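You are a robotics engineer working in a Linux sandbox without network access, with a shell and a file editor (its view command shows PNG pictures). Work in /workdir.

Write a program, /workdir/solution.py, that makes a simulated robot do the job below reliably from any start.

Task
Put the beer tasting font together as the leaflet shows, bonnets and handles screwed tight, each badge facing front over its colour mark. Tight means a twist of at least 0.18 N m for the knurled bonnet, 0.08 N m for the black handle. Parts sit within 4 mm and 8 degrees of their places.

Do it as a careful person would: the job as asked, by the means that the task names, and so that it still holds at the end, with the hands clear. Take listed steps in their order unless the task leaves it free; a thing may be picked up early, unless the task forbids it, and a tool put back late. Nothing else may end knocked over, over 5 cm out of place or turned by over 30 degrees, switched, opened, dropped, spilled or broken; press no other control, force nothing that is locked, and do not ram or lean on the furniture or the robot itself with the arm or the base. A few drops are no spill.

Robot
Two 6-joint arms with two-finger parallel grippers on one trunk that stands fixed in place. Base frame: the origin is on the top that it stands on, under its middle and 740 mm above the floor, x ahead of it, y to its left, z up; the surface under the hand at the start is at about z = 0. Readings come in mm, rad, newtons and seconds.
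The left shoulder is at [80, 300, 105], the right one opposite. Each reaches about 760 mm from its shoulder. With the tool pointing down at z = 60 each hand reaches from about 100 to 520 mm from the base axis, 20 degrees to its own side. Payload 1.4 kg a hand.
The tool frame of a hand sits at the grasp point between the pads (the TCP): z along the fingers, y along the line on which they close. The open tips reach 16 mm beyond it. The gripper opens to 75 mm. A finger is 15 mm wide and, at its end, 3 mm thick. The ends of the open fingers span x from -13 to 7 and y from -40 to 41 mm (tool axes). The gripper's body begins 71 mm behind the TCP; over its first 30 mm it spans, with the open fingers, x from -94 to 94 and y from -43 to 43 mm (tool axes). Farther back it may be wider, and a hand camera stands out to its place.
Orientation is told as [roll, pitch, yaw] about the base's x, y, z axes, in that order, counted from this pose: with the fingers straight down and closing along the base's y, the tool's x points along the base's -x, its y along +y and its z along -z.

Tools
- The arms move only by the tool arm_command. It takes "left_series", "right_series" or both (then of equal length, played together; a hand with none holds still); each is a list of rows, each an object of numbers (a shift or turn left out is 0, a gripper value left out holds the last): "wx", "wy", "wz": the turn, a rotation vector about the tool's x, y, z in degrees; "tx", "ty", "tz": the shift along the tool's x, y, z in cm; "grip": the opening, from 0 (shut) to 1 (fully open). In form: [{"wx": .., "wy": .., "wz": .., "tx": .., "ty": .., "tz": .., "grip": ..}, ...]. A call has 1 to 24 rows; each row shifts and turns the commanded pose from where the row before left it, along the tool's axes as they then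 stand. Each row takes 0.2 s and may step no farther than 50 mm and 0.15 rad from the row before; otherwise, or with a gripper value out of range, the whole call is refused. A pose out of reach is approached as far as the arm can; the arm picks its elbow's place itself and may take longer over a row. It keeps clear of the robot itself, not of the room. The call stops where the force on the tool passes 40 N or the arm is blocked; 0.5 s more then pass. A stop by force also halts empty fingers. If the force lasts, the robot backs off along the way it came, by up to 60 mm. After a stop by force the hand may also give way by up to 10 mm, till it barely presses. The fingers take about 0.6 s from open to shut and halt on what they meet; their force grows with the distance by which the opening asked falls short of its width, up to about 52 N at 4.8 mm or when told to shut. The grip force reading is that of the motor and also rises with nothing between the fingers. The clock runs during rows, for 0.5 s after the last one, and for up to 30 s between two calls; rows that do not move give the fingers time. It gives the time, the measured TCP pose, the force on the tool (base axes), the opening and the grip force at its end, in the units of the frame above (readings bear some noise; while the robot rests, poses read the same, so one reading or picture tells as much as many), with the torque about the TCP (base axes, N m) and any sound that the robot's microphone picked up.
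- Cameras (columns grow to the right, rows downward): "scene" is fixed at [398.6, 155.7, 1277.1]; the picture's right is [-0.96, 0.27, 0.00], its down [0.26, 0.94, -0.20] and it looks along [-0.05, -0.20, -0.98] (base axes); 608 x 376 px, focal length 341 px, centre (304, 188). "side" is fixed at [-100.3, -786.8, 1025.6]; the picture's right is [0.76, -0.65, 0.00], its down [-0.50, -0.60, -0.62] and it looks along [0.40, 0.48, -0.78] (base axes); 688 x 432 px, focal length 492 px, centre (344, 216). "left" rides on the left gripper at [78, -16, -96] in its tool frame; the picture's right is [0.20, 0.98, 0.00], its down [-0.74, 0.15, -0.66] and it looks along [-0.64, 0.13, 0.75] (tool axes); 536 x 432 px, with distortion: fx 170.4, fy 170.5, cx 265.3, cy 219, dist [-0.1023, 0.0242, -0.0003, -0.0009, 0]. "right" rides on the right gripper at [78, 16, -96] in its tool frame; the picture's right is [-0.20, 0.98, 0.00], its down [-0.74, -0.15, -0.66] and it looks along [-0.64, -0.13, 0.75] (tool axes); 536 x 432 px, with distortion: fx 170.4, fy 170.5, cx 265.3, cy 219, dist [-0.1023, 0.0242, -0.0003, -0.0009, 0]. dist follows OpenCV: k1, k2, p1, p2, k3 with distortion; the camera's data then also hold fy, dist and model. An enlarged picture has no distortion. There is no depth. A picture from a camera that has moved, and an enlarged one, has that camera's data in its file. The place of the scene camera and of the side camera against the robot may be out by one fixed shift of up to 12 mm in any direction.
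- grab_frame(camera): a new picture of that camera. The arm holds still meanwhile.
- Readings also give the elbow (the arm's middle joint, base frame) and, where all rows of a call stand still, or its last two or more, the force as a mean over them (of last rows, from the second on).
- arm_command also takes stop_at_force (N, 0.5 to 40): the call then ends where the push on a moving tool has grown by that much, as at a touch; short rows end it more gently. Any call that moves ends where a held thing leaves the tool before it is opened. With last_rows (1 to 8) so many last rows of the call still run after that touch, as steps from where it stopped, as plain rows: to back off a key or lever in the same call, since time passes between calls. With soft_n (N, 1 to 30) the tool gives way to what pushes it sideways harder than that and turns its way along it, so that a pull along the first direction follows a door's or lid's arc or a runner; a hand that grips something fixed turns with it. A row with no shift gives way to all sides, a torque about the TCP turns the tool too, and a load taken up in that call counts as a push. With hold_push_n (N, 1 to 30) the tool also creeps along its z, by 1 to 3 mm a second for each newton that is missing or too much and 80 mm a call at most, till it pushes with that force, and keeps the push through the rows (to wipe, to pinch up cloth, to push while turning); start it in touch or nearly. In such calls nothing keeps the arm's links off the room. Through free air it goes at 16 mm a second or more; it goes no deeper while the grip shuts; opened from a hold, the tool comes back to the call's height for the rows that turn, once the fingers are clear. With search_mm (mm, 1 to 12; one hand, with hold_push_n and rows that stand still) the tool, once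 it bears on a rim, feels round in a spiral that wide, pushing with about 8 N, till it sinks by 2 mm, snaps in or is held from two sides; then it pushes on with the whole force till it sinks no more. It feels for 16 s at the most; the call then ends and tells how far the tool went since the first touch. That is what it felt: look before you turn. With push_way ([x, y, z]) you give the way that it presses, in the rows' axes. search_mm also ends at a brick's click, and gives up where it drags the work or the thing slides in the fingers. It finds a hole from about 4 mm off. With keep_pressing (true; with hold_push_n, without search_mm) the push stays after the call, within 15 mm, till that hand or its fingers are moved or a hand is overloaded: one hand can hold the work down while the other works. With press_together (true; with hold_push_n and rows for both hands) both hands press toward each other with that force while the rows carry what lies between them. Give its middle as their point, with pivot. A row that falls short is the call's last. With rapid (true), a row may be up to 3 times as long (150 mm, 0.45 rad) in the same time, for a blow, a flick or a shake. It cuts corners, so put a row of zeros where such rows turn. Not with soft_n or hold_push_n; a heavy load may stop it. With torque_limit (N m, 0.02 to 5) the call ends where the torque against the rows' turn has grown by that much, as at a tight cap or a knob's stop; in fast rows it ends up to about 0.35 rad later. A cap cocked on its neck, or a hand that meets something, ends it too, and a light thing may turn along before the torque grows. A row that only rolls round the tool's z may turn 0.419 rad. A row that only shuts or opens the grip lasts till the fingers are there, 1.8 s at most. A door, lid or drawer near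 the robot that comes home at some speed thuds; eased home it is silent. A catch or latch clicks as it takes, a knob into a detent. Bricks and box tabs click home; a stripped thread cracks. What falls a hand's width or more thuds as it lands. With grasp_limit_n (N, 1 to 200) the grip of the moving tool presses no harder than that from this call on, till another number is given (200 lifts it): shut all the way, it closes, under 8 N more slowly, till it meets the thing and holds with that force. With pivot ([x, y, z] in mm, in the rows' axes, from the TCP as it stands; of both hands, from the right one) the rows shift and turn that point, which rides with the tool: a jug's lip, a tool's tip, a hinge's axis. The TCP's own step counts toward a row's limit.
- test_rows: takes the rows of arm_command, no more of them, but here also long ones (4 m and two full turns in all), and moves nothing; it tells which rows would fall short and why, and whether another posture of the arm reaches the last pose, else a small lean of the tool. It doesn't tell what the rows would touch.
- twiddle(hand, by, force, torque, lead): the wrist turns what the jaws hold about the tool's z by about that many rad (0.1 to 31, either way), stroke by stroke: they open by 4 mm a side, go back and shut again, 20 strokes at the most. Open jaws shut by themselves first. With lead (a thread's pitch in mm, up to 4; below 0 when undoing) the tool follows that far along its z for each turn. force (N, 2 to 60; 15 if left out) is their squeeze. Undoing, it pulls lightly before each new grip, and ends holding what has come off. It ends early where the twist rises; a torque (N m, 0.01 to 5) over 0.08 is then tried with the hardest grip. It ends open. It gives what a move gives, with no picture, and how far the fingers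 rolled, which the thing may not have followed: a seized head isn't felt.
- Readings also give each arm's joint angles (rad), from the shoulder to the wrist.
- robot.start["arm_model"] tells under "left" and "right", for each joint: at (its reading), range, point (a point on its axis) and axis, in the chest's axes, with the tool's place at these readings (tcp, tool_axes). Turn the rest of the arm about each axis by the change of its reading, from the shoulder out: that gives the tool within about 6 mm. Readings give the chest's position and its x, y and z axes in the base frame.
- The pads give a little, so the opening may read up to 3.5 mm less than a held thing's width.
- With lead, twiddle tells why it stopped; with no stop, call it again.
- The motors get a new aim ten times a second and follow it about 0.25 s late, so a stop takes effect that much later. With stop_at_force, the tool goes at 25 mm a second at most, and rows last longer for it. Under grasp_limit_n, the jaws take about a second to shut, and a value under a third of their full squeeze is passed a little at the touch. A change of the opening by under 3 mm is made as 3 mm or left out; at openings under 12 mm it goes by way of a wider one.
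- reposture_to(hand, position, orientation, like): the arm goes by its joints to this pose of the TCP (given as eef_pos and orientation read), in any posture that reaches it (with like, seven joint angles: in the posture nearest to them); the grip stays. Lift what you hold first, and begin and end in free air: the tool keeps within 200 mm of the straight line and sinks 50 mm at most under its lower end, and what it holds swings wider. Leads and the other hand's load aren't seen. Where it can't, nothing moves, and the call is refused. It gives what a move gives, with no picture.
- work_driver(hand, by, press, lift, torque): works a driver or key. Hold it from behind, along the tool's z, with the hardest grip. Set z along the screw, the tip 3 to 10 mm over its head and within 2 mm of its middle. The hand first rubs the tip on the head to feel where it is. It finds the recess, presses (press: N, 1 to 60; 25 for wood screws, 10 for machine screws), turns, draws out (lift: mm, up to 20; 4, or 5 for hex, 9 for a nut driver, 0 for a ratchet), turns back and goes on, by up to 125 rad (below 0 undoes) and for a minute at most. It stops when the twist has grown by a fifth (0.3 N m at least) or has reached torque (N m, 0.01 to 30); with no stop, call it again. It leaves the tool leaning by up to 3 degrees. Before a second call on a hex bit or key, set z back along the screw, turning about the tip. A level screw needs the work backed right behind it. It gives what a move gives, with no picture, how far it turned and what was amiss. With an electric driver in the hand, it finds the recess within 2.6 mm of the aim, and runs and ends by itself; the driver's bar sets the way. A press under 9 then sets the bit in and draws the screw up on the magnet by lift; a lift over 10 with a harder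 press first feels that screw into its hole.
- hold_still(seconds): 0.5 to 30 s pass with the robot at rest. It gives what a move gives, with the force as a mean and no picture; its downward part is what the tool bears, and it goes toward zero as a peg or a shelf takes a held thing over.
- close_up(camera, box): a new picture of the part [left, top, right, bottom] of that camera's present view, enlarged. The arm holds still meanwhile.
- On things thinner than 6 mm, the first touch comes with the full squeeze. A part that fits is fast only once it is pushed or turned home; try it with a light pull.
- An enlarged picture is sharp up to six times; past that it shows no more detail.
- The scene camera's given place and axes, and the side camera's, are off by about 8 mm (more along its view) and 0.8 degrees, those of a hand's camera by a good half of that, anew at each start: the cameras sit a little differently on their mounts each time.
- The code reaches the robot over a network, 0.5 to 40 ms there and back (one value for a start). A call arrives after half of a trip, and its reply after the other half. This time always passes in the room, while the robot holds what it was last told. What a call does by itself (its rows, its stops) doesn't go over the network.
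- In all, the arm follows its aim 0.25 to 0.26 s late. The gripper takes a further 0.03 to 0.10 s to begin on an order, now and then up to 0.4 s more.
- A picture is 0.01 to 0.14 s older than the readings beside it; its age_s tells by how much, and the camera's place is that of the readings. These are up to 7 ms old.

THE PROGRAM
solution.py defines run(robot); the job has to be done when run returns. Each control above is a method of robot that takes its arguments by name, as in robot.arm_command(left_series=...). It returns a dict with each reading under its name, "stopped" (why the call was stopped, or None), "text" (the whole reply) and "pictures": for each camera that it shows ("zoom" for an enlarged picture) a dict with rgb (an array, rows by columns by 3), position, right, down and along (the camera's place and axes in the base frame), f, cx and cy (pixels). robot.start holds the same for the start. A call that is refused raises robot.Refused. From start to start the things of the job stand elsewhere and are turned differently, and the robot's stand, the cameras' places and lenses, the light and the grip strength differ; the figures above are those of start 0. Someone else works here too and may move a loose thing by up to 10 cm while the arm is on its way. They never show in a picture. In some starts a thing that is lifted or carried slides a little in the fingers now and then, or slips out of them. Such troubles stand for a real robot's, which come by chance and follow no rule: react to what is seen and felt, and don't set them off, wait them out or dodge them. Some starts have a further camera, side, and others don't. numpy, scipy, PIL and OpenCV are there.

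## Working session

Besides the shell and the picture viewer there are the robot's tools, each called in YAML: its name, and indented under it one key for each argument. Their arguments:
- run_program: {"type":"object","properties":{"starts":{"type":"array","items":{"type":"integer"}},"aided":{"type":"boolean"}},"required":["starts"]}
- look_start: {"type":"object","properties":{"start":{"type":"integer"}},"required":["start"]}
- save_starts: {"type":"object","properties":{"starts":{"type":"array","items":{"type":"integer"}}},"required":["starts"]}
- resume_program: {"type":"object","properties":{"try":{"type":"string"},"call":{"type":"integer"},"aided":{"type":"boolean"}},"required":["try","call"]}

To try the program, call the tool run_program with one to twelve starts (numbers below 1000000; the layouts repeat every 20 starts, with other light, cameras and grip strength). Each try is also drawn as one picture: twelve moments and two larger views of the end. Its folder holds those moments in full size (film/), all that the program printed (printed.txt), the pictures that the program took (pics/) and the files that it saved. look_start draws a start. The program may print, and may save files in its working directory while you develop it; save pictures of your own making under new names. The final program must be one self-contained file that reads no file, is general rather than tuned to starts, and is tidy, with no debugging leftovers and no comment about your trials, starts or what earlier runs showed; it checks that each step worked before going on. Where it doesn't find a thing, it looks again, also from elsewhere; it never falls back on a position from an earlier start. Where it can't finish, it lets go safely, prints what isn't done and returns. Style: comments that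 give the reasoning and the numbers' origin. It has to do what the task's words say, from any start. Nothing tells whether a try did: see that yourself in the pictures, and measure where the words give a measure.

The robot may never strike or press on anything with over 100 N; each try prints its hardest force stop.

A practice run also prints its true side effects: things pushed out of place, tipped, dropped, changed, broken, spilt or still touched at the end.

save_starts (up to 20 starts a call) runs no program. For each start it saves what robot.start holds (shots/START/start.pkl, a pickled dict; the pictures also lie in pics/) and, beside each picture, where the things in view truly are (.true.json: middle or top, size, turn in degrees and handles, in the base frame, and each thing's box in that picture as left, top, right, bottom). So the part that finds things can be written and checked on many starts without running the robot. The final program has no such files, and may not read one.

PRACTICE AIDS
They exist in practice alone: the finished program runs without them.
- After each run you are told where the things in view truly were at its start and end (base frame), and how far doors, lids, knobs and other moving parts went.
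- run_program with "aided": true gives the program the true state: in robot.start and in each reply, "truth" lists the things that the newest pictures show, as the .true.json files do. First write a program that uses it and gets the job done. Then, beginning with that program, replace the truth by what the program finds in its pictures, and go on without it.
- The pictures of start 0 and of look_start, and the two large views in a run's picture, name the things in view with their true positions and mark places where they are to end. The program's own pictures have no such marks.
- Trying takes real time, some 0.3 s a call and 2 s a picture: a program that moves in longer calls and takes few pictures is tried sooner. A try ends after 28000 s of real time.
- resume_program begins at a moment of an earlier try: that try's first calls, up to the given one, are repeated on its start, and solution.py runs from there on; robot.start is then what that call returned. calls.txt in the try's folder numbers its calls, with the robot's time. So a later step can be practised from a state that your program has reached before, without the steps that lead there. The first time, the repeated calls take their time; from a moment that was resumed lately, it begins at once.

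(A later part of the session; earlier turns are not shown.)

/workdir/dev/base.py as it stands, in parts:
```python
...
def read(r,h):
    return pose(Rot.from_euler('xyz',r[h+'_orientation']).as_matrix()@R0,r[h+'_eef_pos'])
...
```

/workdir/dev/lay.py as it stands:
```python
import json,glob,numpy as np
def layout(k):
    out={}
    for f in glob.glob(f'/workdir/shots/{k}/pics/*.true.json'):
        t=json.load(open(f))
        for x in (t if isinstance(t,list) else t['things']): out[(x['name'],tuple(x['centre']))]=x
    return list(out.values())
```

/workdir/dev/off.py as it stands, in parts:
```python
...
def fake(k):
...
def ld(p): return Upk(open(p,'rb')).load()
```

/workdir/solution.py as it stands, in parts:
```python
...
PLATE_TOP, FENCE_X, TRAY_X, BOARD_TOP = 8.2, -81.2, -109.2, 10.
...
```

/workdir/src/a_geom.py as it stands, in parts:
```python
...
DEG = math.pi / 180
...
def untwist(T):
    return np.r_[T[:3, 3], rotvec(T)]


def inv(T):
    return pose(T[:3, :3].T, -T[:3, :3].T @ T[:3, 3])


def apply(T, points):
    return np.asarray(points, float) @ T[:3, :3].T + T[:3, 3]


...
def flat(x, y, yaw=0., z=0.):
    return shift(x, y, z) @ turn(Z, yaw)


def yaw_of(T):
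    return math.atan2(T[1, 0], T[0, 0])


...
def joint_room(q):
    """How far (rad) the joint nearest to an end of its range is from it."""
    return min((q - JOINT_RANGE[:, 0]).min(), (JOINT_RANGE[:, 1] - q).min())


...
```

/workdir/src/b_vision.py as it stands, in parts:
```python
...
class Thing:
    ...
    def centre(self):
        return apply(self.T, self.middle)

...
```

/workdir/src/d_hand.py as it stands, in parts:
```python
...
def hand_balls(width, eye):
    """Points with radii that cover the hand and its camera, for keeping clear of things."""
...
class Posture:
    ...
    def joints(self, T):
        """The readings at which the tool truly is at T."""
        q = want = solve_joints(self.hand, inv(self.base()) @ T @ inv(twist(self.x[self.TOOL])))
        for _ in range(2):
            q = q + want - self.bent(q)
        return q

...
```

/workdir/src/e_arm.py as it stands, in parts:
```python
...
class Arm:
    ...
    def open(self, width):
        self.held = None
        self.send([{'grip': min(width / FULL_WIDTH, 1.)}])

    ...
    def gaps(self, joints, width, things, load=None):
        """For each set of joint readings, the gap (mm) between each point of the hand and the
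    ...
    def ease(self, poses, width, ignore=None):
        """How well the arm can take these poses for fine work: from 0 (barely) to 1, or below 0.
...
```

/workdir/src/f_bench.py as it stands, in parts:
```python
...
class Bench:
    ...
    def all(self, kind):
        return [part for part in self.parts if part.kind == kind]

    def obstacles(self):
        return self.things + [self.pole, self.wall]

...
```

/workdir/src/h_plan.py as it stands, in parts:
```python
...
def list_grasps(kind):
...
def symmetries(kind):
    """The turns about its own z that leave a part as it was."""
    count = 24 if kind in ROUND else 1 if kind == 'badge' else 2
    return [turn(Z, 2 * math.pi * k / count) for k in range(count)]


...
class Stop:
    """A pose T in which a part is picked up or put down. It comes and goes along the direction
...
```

View /tmp/a.png

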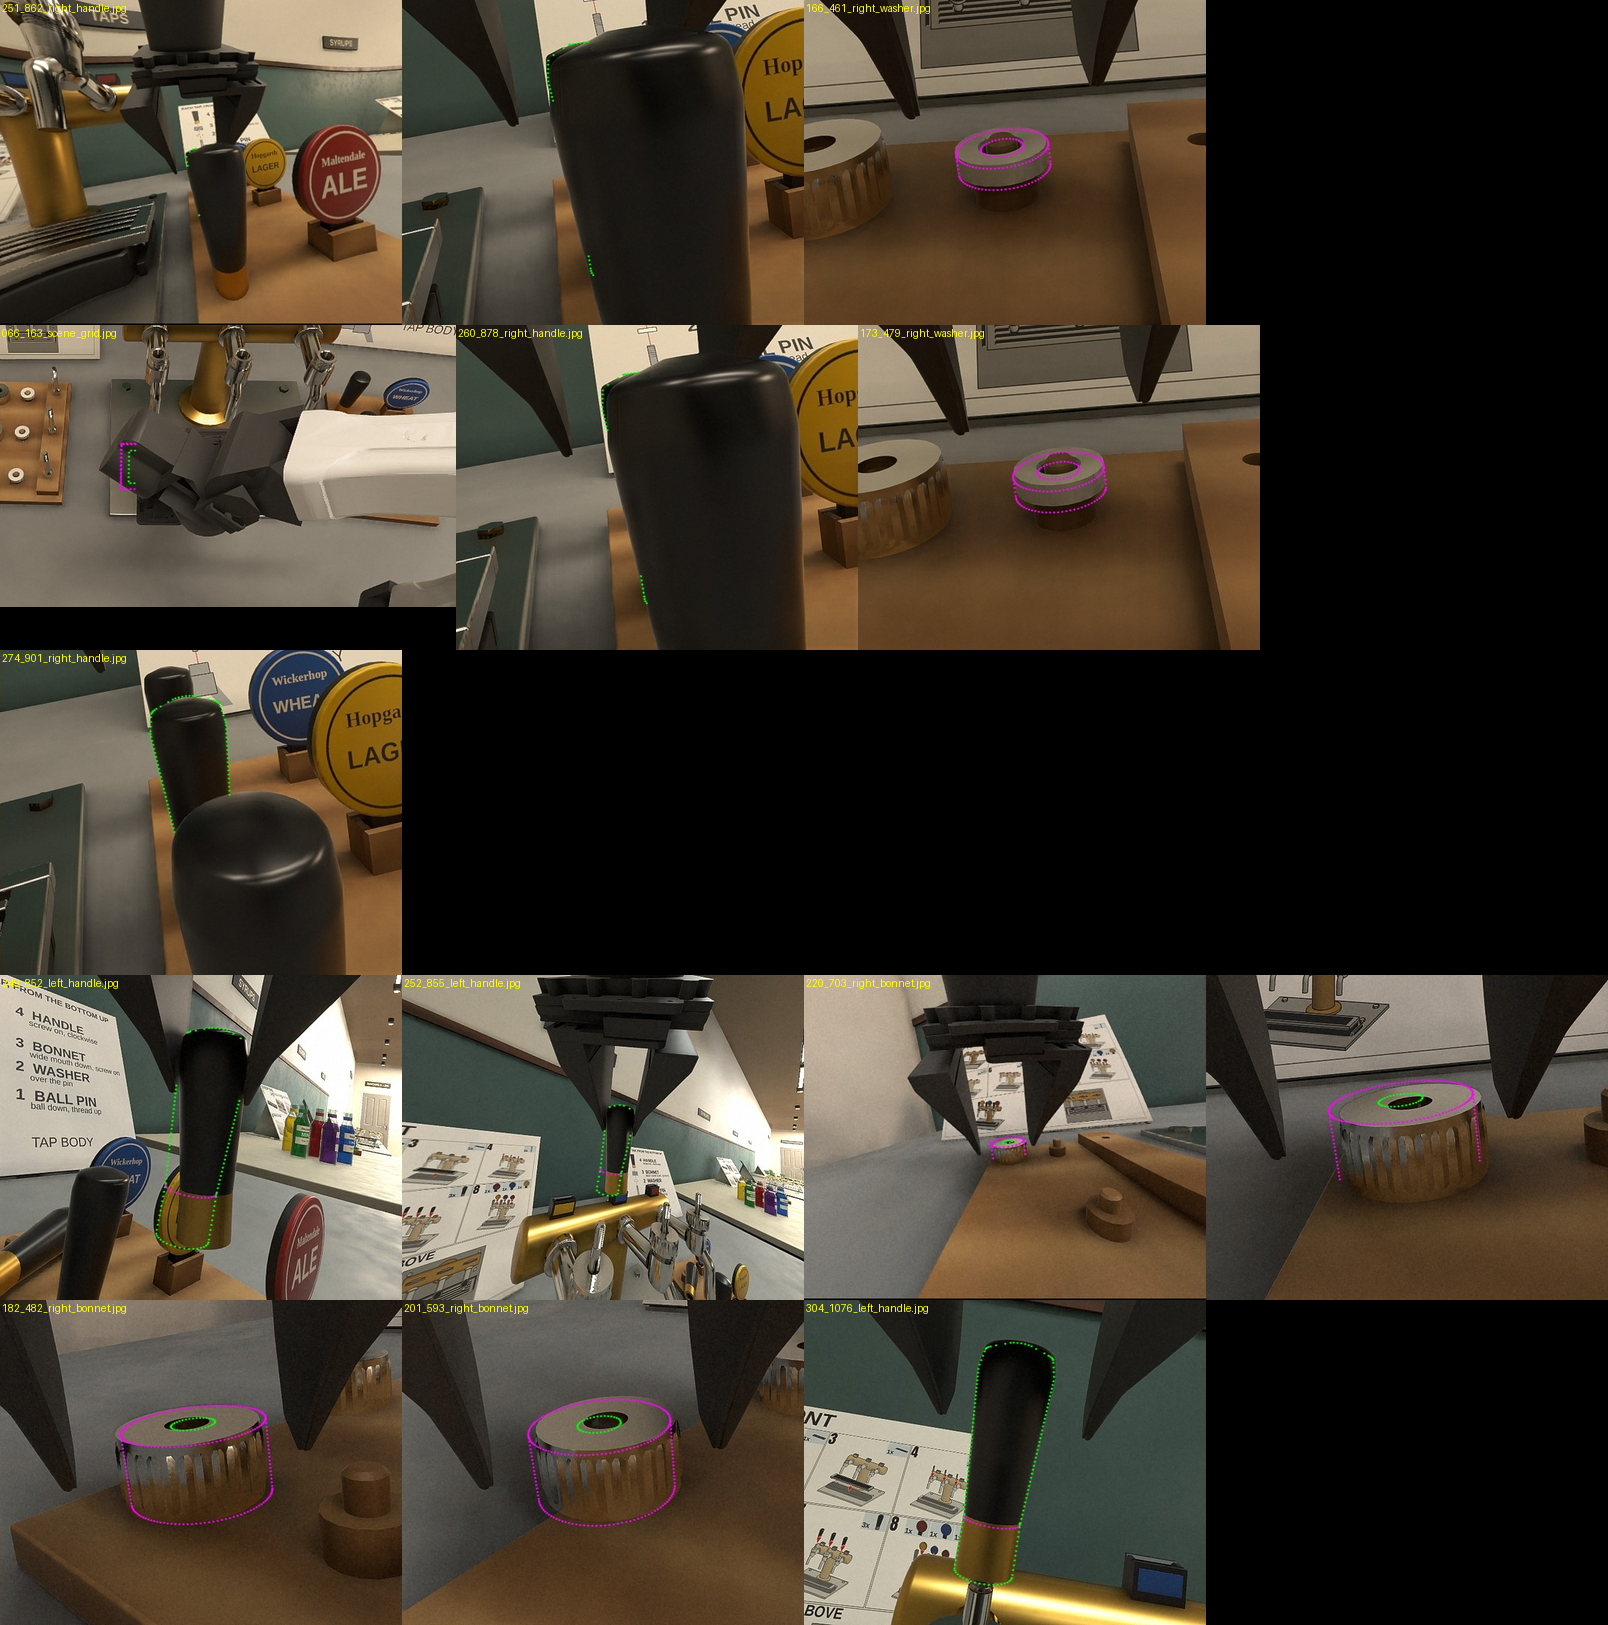

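```bash
cd /workdir && sed -n '/^\[139\] carry/,/^\[188\] confirm/p' runs/032_start3/log.txt | grep -v "font\|down" | cut -c1-140; echo; sed -n '/^\[148\] carry/,/^\[196\] confirm/p' runs/032_start2/log.txt | grep -v "font" | cut -c1-140; grep "^\[148\] conf" runs/032_start2/log.txt; grep "fit 21[4-9]\|fit 220" runs/032_start1/log.txt | cut -c1-140; ./vf 032_start3 0.75 60 62 63 68 70 74
```

```text
[139] carry grid right final 0.93 [27.   0.  22.5  0.   3.1  0. ]
[143] fit 59 right grid 0.60 281 x [-0.34  0.58 -1.11] [ 0.17 -0.06 -0.46] sd [3.37 0.17 0.96]
[146] fit 60 right grid 0.54 282 x [-0.45 -0.49 -0.18] [ 0.   -0.06 -0.22] sd [3.32 0.16 0.6 ]
[149] fit 61 right grid 0.58 303 x [-0.22  0.56 -0.04] [0.05 0.05 0.01] sd [3.16 0.14 0.43]
[158] fit 62 right grid 0.59 257 x [-0.4  -0.15  1.42] [-0.05  1.08  0.3 ] sd [1.29 0.15 0.4 ]
[162] fit 64 right grid 0.54 305 x [ 0.33 -0.54 -0.1 ] [-0.04 -1.52  0.34] sd [1.34 0.13 0.37]
[163] fit 66 scene grid 0.16 6 x [-0.06  0.    0.  ] [-0. -0.  0.] sd [2.31 0.71 0.81]
[164] fit 68 side grid 0.70 180 x [-0.88  0.21 -0.04] [-0.    0.01 -0.04] sd [1.99 0.45 0.8 ]
[170] over [-12.26   0.32  11.48]
[172] fit 70 right grid 0.60 286 x [-0.17 -0.15 -0.34] [ 0.02  0.33 -0.01] sd [1.34 0.15 0.44]
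[173] fit 72 scene grid 0.27 9 x [ 0.16 -0.01 -0.  ] [-0.  0. -0.] sd [1.6  0.71 0.84]
[174] fit 74 side grid 0.71 182 x [0.69 0.3  0.03] [-0.01  0.03 -0.03] sd [2.04 0.45 0.82]
[177] over [-10.12  -0.06   9.51]
[185] fit 76 right grid 0.61 298 x [-0.9  -2.55  1.  ] [0.84 0.43 1.13] sd [1.08 1.11 0.78]
[186] fit 78 scene grid 0.79 180 x [-0.66  0.82 -0.42] [-0.01 -0.07  0.15] sd [0.92 1.1  1.39]
[187] fit 80 side grid 0.80 290 x [-0.1  -0.26  0.08] [-0.12 -0.07  0.1 ] sd [1.1  0.96 0.95]
[188]   truth narrow drip tray [335.0, -150.0, 19.0] yaw -90.0 tilt 0 [8.0, 30.0]
[188]   truth drip grid [337.0, -159.0, 34.0] yaw -89.0 tilt 1 [24.0, 44.0]
[188] confirm grid [-1.5  -2.09  0.72  0.72  0.26  1.34]

[148] carry grid right final 0.72 [22.6  0.  23.   0.   3.1  0. ]
[152] fit 65 right grid 0.74 289 x [-1.12 -1.11 -1.29] [ 0.12  0.08 -0.1 ] sd [1.86 0.15 0.73]
[155] fit 66 right grid 0.74 342 x [-0.07 -0.11  0.21] [-0.02  0.06  0.11] sd [1.65 0.12 0.42]
[158] fit 67 right grid 0.71 360 x [0.18 0.18 0.19] [0.   0.05 0.04] sd [1.8  0.11 0.32]
[163] fit 68 right grid 0.56 258 x [-0.13 -0.03 -0.3 ] [-0.01 -0.16  0.01] sd [1.26 0.13 0.32]
[167] fit 70 right grid 0.60 309 x [-0.16 -0.24 -0.04] [ 0.   -0.14  0.1 ] sd [1.35 0.13 0.34]
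[168] fit 72 scene grid 0.82 197 x [-1.69  0.15  0.15] [-0.    0.07 -0.05] sd [1.26 0.58 0.65]
[169] fit 74 side grid 0.77 215 x [0.42 0.34 0.24] [-0.02  0.03 -0.02] sd [1.19 0.54 0.72]
[175] over [-13.69   0.24  10.15]
[177] fit 76 right grid 0.65 320 x [ 0.15 -0.27 -0.59] [ 0.   -0.25  0.12] sd [1.33 0.13 0.36]
[178] fit 78 scene grid 0.83 191 x [-0.71  0.34  0.35] [ 0.01  0.1  -0.06] sd [1.17 0.59 0.67]
[179] fit 80 side grid 0.78 214 x [0.39 0.53 0.4 ] [-0.01  0.07 -0.05] sd [1.17 0.55 0.72]
[185] over [-10.82   0.46   9.33]
[186] down [0. 0. 0.] [-6.07  0.08  6.28] [-1.8, 0.7, 0.1]
[187] down [0. 0. 0.] [-2.77  0.13  3.01] [-1.3, 0.0, 0.4]
[188] down [0. 0. 0.] [ 0.02  0.43 -0.39] [-1.6, 0.6, 1.2]
[193] fit 82 right grid 0.54 284 x [ 1.05 -2.86  1.  ] [ 1.78 -0.58 -1.42] sd [1.53 1.5  1.01]
[194] fit 84 scene grid 0.81 179 x [-0.41  1.71  0.47] [ 0.21 -0.2   0.36] sd [1.15 0.63 1.47]
[195] fit 86 side grid 0.72 131 x [ 0.11 -0.35  0.08] [-0.02 -0.02  0.08] sd [1.1  0.82 1.44]
[196]   truth narrow drip tray [335.0, -251.0, 19.0] yaw -90.0 tilt 0 [8.0, 30.0]
[196]   truth drip grid [338.0, -248.0, 34.0] yaw 89.0 tilt 1 [24.0, 44.0]
[196] confirm grid [ 0.67 -1.54  1.54  1.97 -0.79 -1.  ]
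[148] confirm tray [-0.92 -0.29 -0.84  0.02 -0.1  -0.03]
[637] fit 214 right bonnet 0.79 192 x [-0.14 -0.23 -0.19] [-0.01 -0.05  0.  ] sd [0.32 0.11 0.12]
[695] fit 215 right parts board 0.85 175 x [ 0.    0.46 -0.1 ] [ 0.07 -0.01 -0.  ] sd [0.33 0.16 0.26]
[695] fit 216 right bonnet 0.78 151 x [ 0.22 -0.04 -0.41] [-0.03  0.07  0.  ] sd [0.43 0.14 0.37]
[698] fit 217 right parts board 0.84 185 x [-0.01  1.01  0.79] [ 0.17 -0.09  0.05] sd [0.35 0.13 0.17]
[698] fit 218 right bonnet 0.86 214 x [0.22 0.12 0.11] [0.01 0.03 0.  ] sd [0.4  0.11 0.2 ]
[703] fit 219 right parts board 0.38 84 x [-0.01 -0.01 -0.08] [ 0.    0.   -0.01] sd [0.4  0.28 0.23]
[703] fit 220 right bonnet 0.28 57 x [-0.06 -0.04 -0.19] [-0.02  0.01  0.  ] sd [0.52 0.19 0.23]
```

View /tmp/a.png

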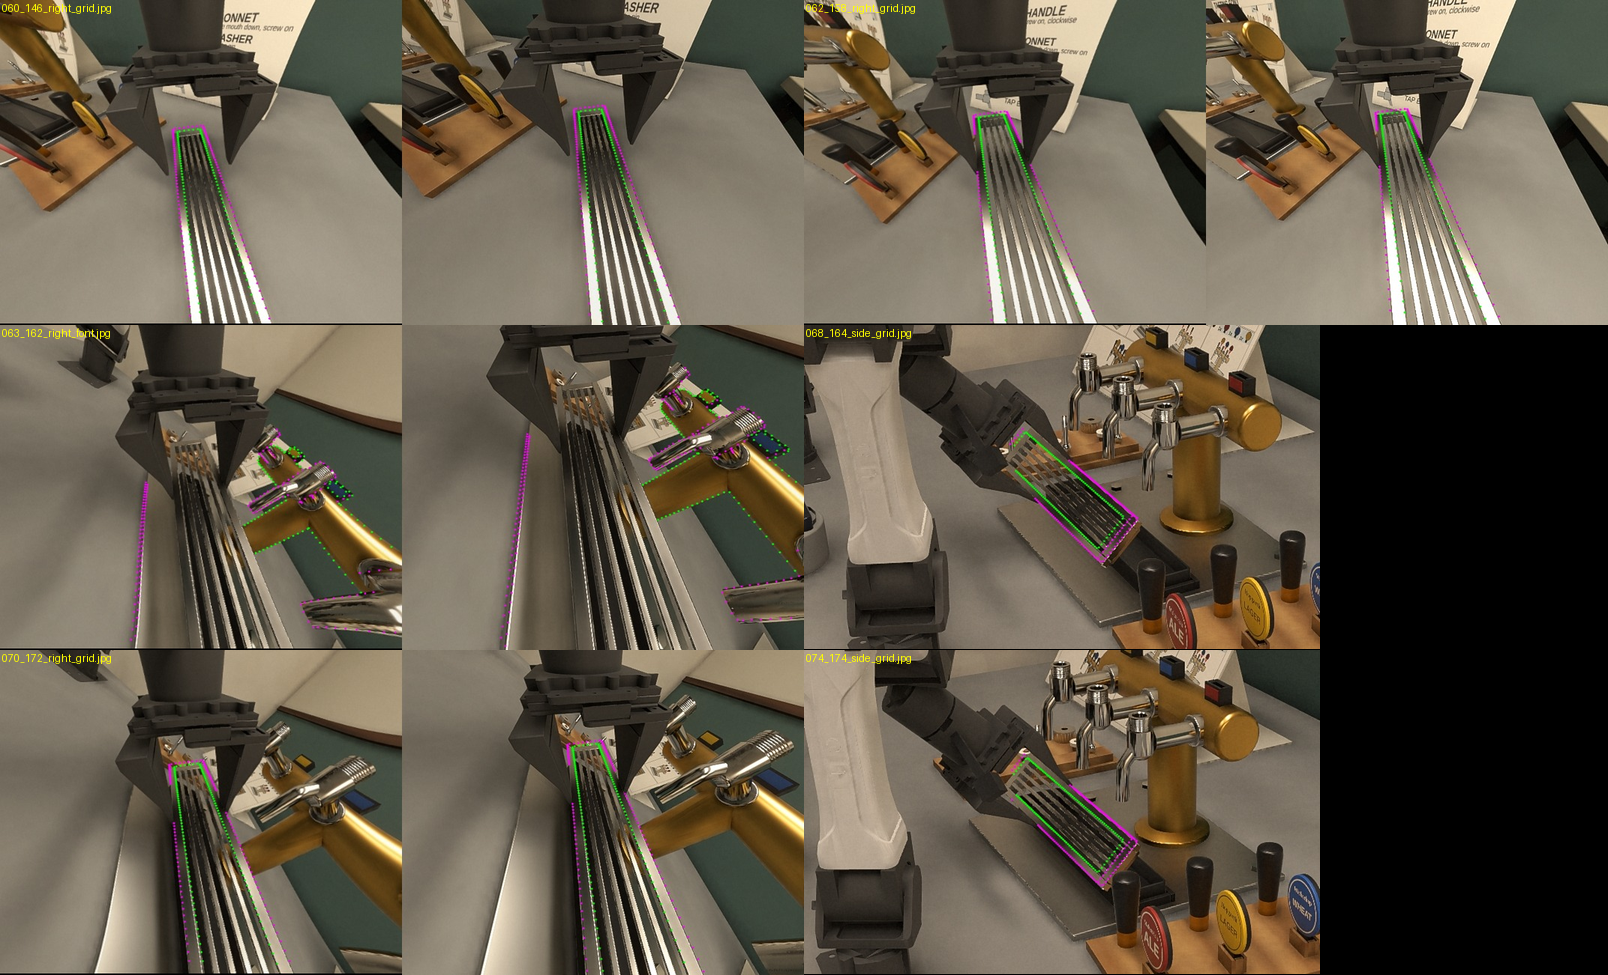

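```bash
cd /workdir && sed -n '/^\[93\] carry/,/^\[139\]/p' runs/032_start4/log.txt | cut -c1-130 | head -32; ./vf 032_start4 0.75 45z 47z 48z 50 54
```

```text
[93] carry tray left [170. 280.  21.] 0.14 [  5.6 -26.7  24.5   0.    3.1   0. ]
[97] fit 44 left tray 0.79 148 x [ 1.39 -2.14  0.26] [ 0.09  0.09 -1.08] sd [2.01 0.28 0.93]
[100] fit 45 left tray 0.73 160 x [ 0.85  0.74 -0.61] [-0.09 -0.03  0.22] sd [2.59 0.23 0.6 ]
[105] fit 46 left tray 0.76 181 x [ 0.76  0.75 -0.07] [-0.14  0.02  0.13] sd [2.66 0.22 0.48]
[112] fit 47 left tray 0.81 125 x [0.42 0.32 1.35] [ 0.24 -0.55 -0.56] sd [1.53 0.31 0.5 ]
[116] fit 48 left tray 0.76 102 x [-0.16  0.09  0.18] [ 0.09  0.86 -0.12] sd [1.54 0.3  0.46]
[117] fit 49 scene font 0.75 18 x [-0.02  0.02 -0.  ] [-0. -0.  0.] sd [0.99 0.84 1.  ]
[117] fit 50 scene tray 0.45 28 x [0.3  0.02 0.  ] [ 0.   -0.    0.01] sd [2.39 0.69 0.85]
[118] fit 51 side font 0.81 32 x [-0.02 -0.01 -0.05] [-0. -0.  0.] sd [0.91 0.96 0.81]
[118] fit 52 side tray 0.32 33 x [0.06 0.02 0.08] [-0.03  0.17  0.02] sd [4.71 0.75 0.79]
[124] over [-2.57 -2.48  9.39]
[126] fit 53 left tray 0.25 32 x [-0.02  0.02  0.07] [ 0.    0.21 -0.06] sd [1.66 0.31 1.03]
[126] fit 54 left tray 0.46 55 x [-1.35  0.    2.19] [-0.04  5.22 -0.01] sd [4.01 0.32 0.48]
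[127] fit 55 scene font 0.64 7 x [-0.01 -0.06 -0.  ] [ 0. -0.  0.] sd [1.   0.94 1.  ]
[127] fit 56 scene tray 0.40 22 x [ 1.44 -0.02 -0.  ] [ 0.   -0.01 -0.01] sd [2.28 0.72 0.87]
[128] fit 57 side font 0.76 19 x [ 0.02 -0.03 -0.05] [-0. -0.  0.] sd [0.94 0.99 0.87]
[128] fit 58 side tray 0.22 23 x [0.05 0.   0.04] [-0.01  0.05  0.02] sd [5.36 0.76 0.79]
[134] over [-4.08 -2.18 11.42]
[135] down [0. 0. 0.] [-4.38 -2.26 11.32] [3.2, -8.5, 16.3]
[135] rub 11.3
[136] down [6.5 2.7 0. ] [-4.05 -0.78 10.76] [-4.0, -10.9, 15.8]
[136] rub 10.8
[137] down [-6.5 -2.7 -0. ] [-3.73 -2.11 11.13] [3.8, -7.0, 17.5]
[137] rub 11.1
[138] down [0. 0. 0.] [-3.78 -1.01 10.35] [-2.5, -8.1, 17.0]
[139] TROUBLE the tray does not go in
```

View /tmp/a.png

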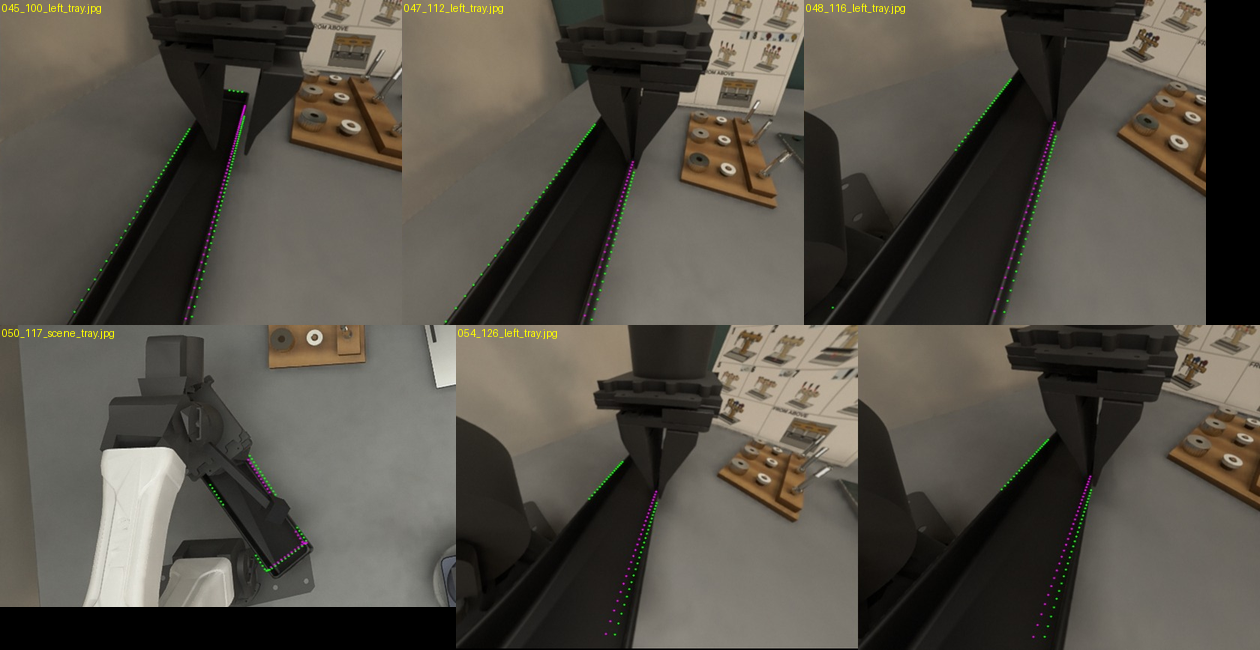

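```bash
cd /workdir && cat > /tmp/t.py <<'EOF'
exec(open('dev/off.py').read())
class Spy: pass
def why(arm,T,width,part):
    q=arm.posture.joints(T);gaps,_,lev=arm.gaps([q],width,[t for t in arm.bench.obstacles() if t is not part]);r=(gaps/(.5+np.minimum(.1*lev,12)))[0];i=r.argmin()
    balls=hand_balls(width,arm.mount[:3,3])
    return f'q{q} room {joint_room(q):.2f} gap {gaps[0,i]:.1f} r {r[i]-.4:.2f} at {balls[i] if i<len(balls) else i-len(balls)}'
b=ld('runs/032_start4/ck93.pkl');t=b.all('tray')[0];a=b.arms['left']
out=b.font.T@flat(-141.5,0,math.pi/2,PLATE_TOP)
for g in list_grasps('tray'):
    print(untwist(g.G),round(Stop(t,t.T,16).best(a,g)[0],2),round(Stop(t,out,10).best(a,g)[0],2))
    for S in symmetries('tray'):
        if joint_room(a.posture.joints(out@S@g.G))>-.3: print('    ',why(a,out@S@g.G,26,t))
b=ld('runs/032_start1/ck1239.pkl');h=[p for p in b.all('handle') if p not in b.fitted][0];a=b.arms['right']
print(h.T,[ (t.name,t.centre()) for t in b.things if 'badge' in t.name])
for g in list_grasps('handle'):
    best=max([(a.ease([h.T@S@g.G],g.opening,h),k) for k,S in enumerate(symmetries('handle'))]);print(untwist(g.G),best,why(a,h.T@symmetries('handle')[best[1]]@g.G,g.opening,h), Stop(h,h.T,16).best(a,g)[0])
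EOF
python /tmp/t.py
```

```text
[ 5.58 26.7  24.55  0.    3.05  0.  ] -0.4 -1.0
     q[-1.08  1.24  0.23  1.52  0.03  0.51] room -0.26 gap -3.8 r -7.98 at [ 7.  16.4 16.   0. ]
[ 1.11 26.7  25.43  0.    2.79  0.  ] -1.0 -1.0
     q[-1.04  0.95  0.75  1.06  0.17  0.53] room 0.26 gap -29.8 r -2.78 at [ -44.    0. -112.   34.]
[-3.44 26.7  25.12  0.    2.53  0.  ] -1.0 -1.0
     q[-0.98  0.67  1.33  0.54  0.32  0.52] room 0.84 gap -12.7 r -1.42 at [ -44.    0. -166.   42.]
[  5.58 -26.7   24.55   0.     3.05   0.  ] 0.14 -1.0
     q[-1.17  1.23  0.23  1.53  0.03  0.43] room -0.26 gap 12.8 r 0.79 at [-16.  31. -84.  13.]
[  1.11 -26.7   25.43   0.     2.79   0.  ] -0.83 0.2
     q[-1.13  0.79  1.05  0.91  0.14  0.44] room 0.56 gap 6.8 r 0.21 at [-32.  31. -84.  13.]
[ -3.44 -26.7   25.12   0.     2.53   0.  ] -1.0 0.13
     q[-1.08  0.56  1.52  0.44  0.26  0.43] room 1.03 gap 6.7 r 0.14 at [-64.  31. -84.  13.]
[[   0.02    0.94    0.33  367.48]
 [  -0.05    0.33   -0.94 -319.88]
 [  -1.     -0.      0.05   20.32]
 [   0.      0.      0.      1.  ]] [('red badge', array([ 235.08, -395.98,   48.08])), ('yellow badge', array([ 308.62, -409.28,   47.88])), ('blue badge', array([ 382.4 , -422.84,   47.82]))]
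[ 0.64  0.   66.26  0.    2.36  0.  ] (-1.0, 23) q[-0.48  1.15  0.81  1.84 -0.28  0.69] room -0.31 gap -4.7 r -4.47 at [ 0.5 25.  16.   0. ] -0.9018592409176527
[-1.3   0.   65.37  0.    2.23  0.  ] (-1.0, 23) q[-0.45  1.05  0.92  1.74 -0.22  0.74] room -0.20 gap -5.0 r -4.71 at [ 0.5 28.4 16.   0. ] -0.9536613710839519
[-3.36  0.   64.06  0.    2.09  0.  ] (np.float64(-0.6118800463429978), 0) q[-0.47  0.78  1.29  1.38 -0.28  0.65] room 0.15 gap -1.4 r -0.61 at [-32.62 -25.   -30.     0.  ] -0.5875029599515528
[-5.36  0.   66.06  0.    2.09  0.  ] (np.float64(-0.6286965314892544), 0) q[-0.47  0.79  1.27  1.39 -0.28  0.64] room 0.14 gap -1.8 r -0.63 at [-30.07 -25.   -50.     0.  ] -0.5998588812714155
[-6.77  0.   64.9   0.    1.99  0.  ] (np.float64(-0.6148288683215679), 0) q[-0.44  0.7   1.36  1.3  -0.21  0.69] room 0.23 gap -1.6 r -0.61 at [-43.48 -25.   -30.     0.  ] -0.5870123878662369
[-8.05  0.   63.6   0.    1.88  0.  ] (np.float64(-0.6010994986845524), 0) q[-0.42  0.62  1.45  1.21 -0.15  0.74] room 0.32 gap -1.7 r -0.60 at [-40.71 -25.   -50.     0.  ] -0.5744966983320555
[-6.54  0.   65.67  0.    1.75  0.  ] (np.float64(-0.5077168392931186), 0) q[-0.38  0.53  1.55  1.1  -0.05  0.79] room 0.44 gap -0.8 r -0.51 at [-43.48 -25.   -30.     0.  ] -0.4888229014382609
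[-8.    0.   63.    0.    1.57  0.  ] (np.float64(-0.5121301528407426), 0) q[-0.32  0.41  1.69  0.97  0.08  0.85] room 0.57 gap -1.0 r -0.51 at [-52. -25. -40.   0.] -0.48835278898385415
```

```bash
cd /workdir && cat dev/lay.py; cat > /tmp/t.py <<'EOF'
exec(open('dev/off.py').read())
for k in range(20):
    b=fake(k);L=layout(k);B=[t for t in b.things if t.name=='handle board'][0];P=[t for t in b.things if t.name=='parts board'][0];o=[]
    for x in L:
        if x['name']=='black handle' and x['tilt']>5: o.append(f"H{apply(inv(B.T),x['centre']).round().astype(int)} yaw {round(x['yaw']-yaw_of(B.T)/DEG)%360} tilt {x['tilt']}")
        if x['name']=='knurled bonnet':
            p=apply(inv(P.T),x['centre'])
            if abs(p[1]-44.5)>3 or min(abs(p[0]-v) for v in (-75,0,75))>3 or x['tilt']>5: o.append(f"B{p.round().astype(int)} tilt {x['tilt']}")
    print(k,*o,sep=' | ')
print([x for x in layout(1) if x['name']=='black handle'][-1])
EOF
python /tmp/t.py
```

```text
import json,glob,numpy as np
def layout(k):
    out={}
    for f in glob.glob(f'/workdir/shots/{k}/pics/*.true.json'):
        t=json.load(open(f))
        for x in (t if isinstance(t,list) else t['things']): out[(x['name'],tuple(x['centre']))]=x
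    return list(out.values())
0 | B[-15  62  18] tilt 0
1 | B[ 2 63 18] tilt 0
2 | B[15 50 18] tilt 0
3
4 | H[-61  80  12] yaw 81 tilt 87 | H[-12  57  21] yaw 267 tilt 87
5 | H[-89  29  22] yaw 291 tilt 86
6 | H[-20  52  21] yaw 220 tilt 87
7 | H[-132   43   12] yaw 337 tilt 86
8 | H[18 42 22] yaw 243 tilt 86 | B[64 47 18] tilt 0
9 | B[93 60 18] tilt 0
10 | B[-14  62  18] tilt 0
11 | B[-75  60  18] tilt 0
12 | H[-79  61  22] yaw 3 tilt 86
13 | H[-11  77  12] yaw 89 tilt 86
14 | H[-182    8   12] yaw 202 tilt 86
15 | H[-18  67  22] yaw 47 tilt 107
16
17 | B[-75  60  18] tilt 0 | H[-58  55  22] yaw 220 tilt 87 | H[ 3 65 21] yaw 209 tilt 93
18 | B[14 48 18] tilt 0 | H[13 62 21] yaw 50 tilt 85
19
{'name': 'black handle', 'centre': [344.0, -350.0, 48.0], 'size': [27.0, 27.0, 75.0], 'yaw': -100.0, 'tilt': 0, 'foot_top_z': [10.0, 85.0]}
```

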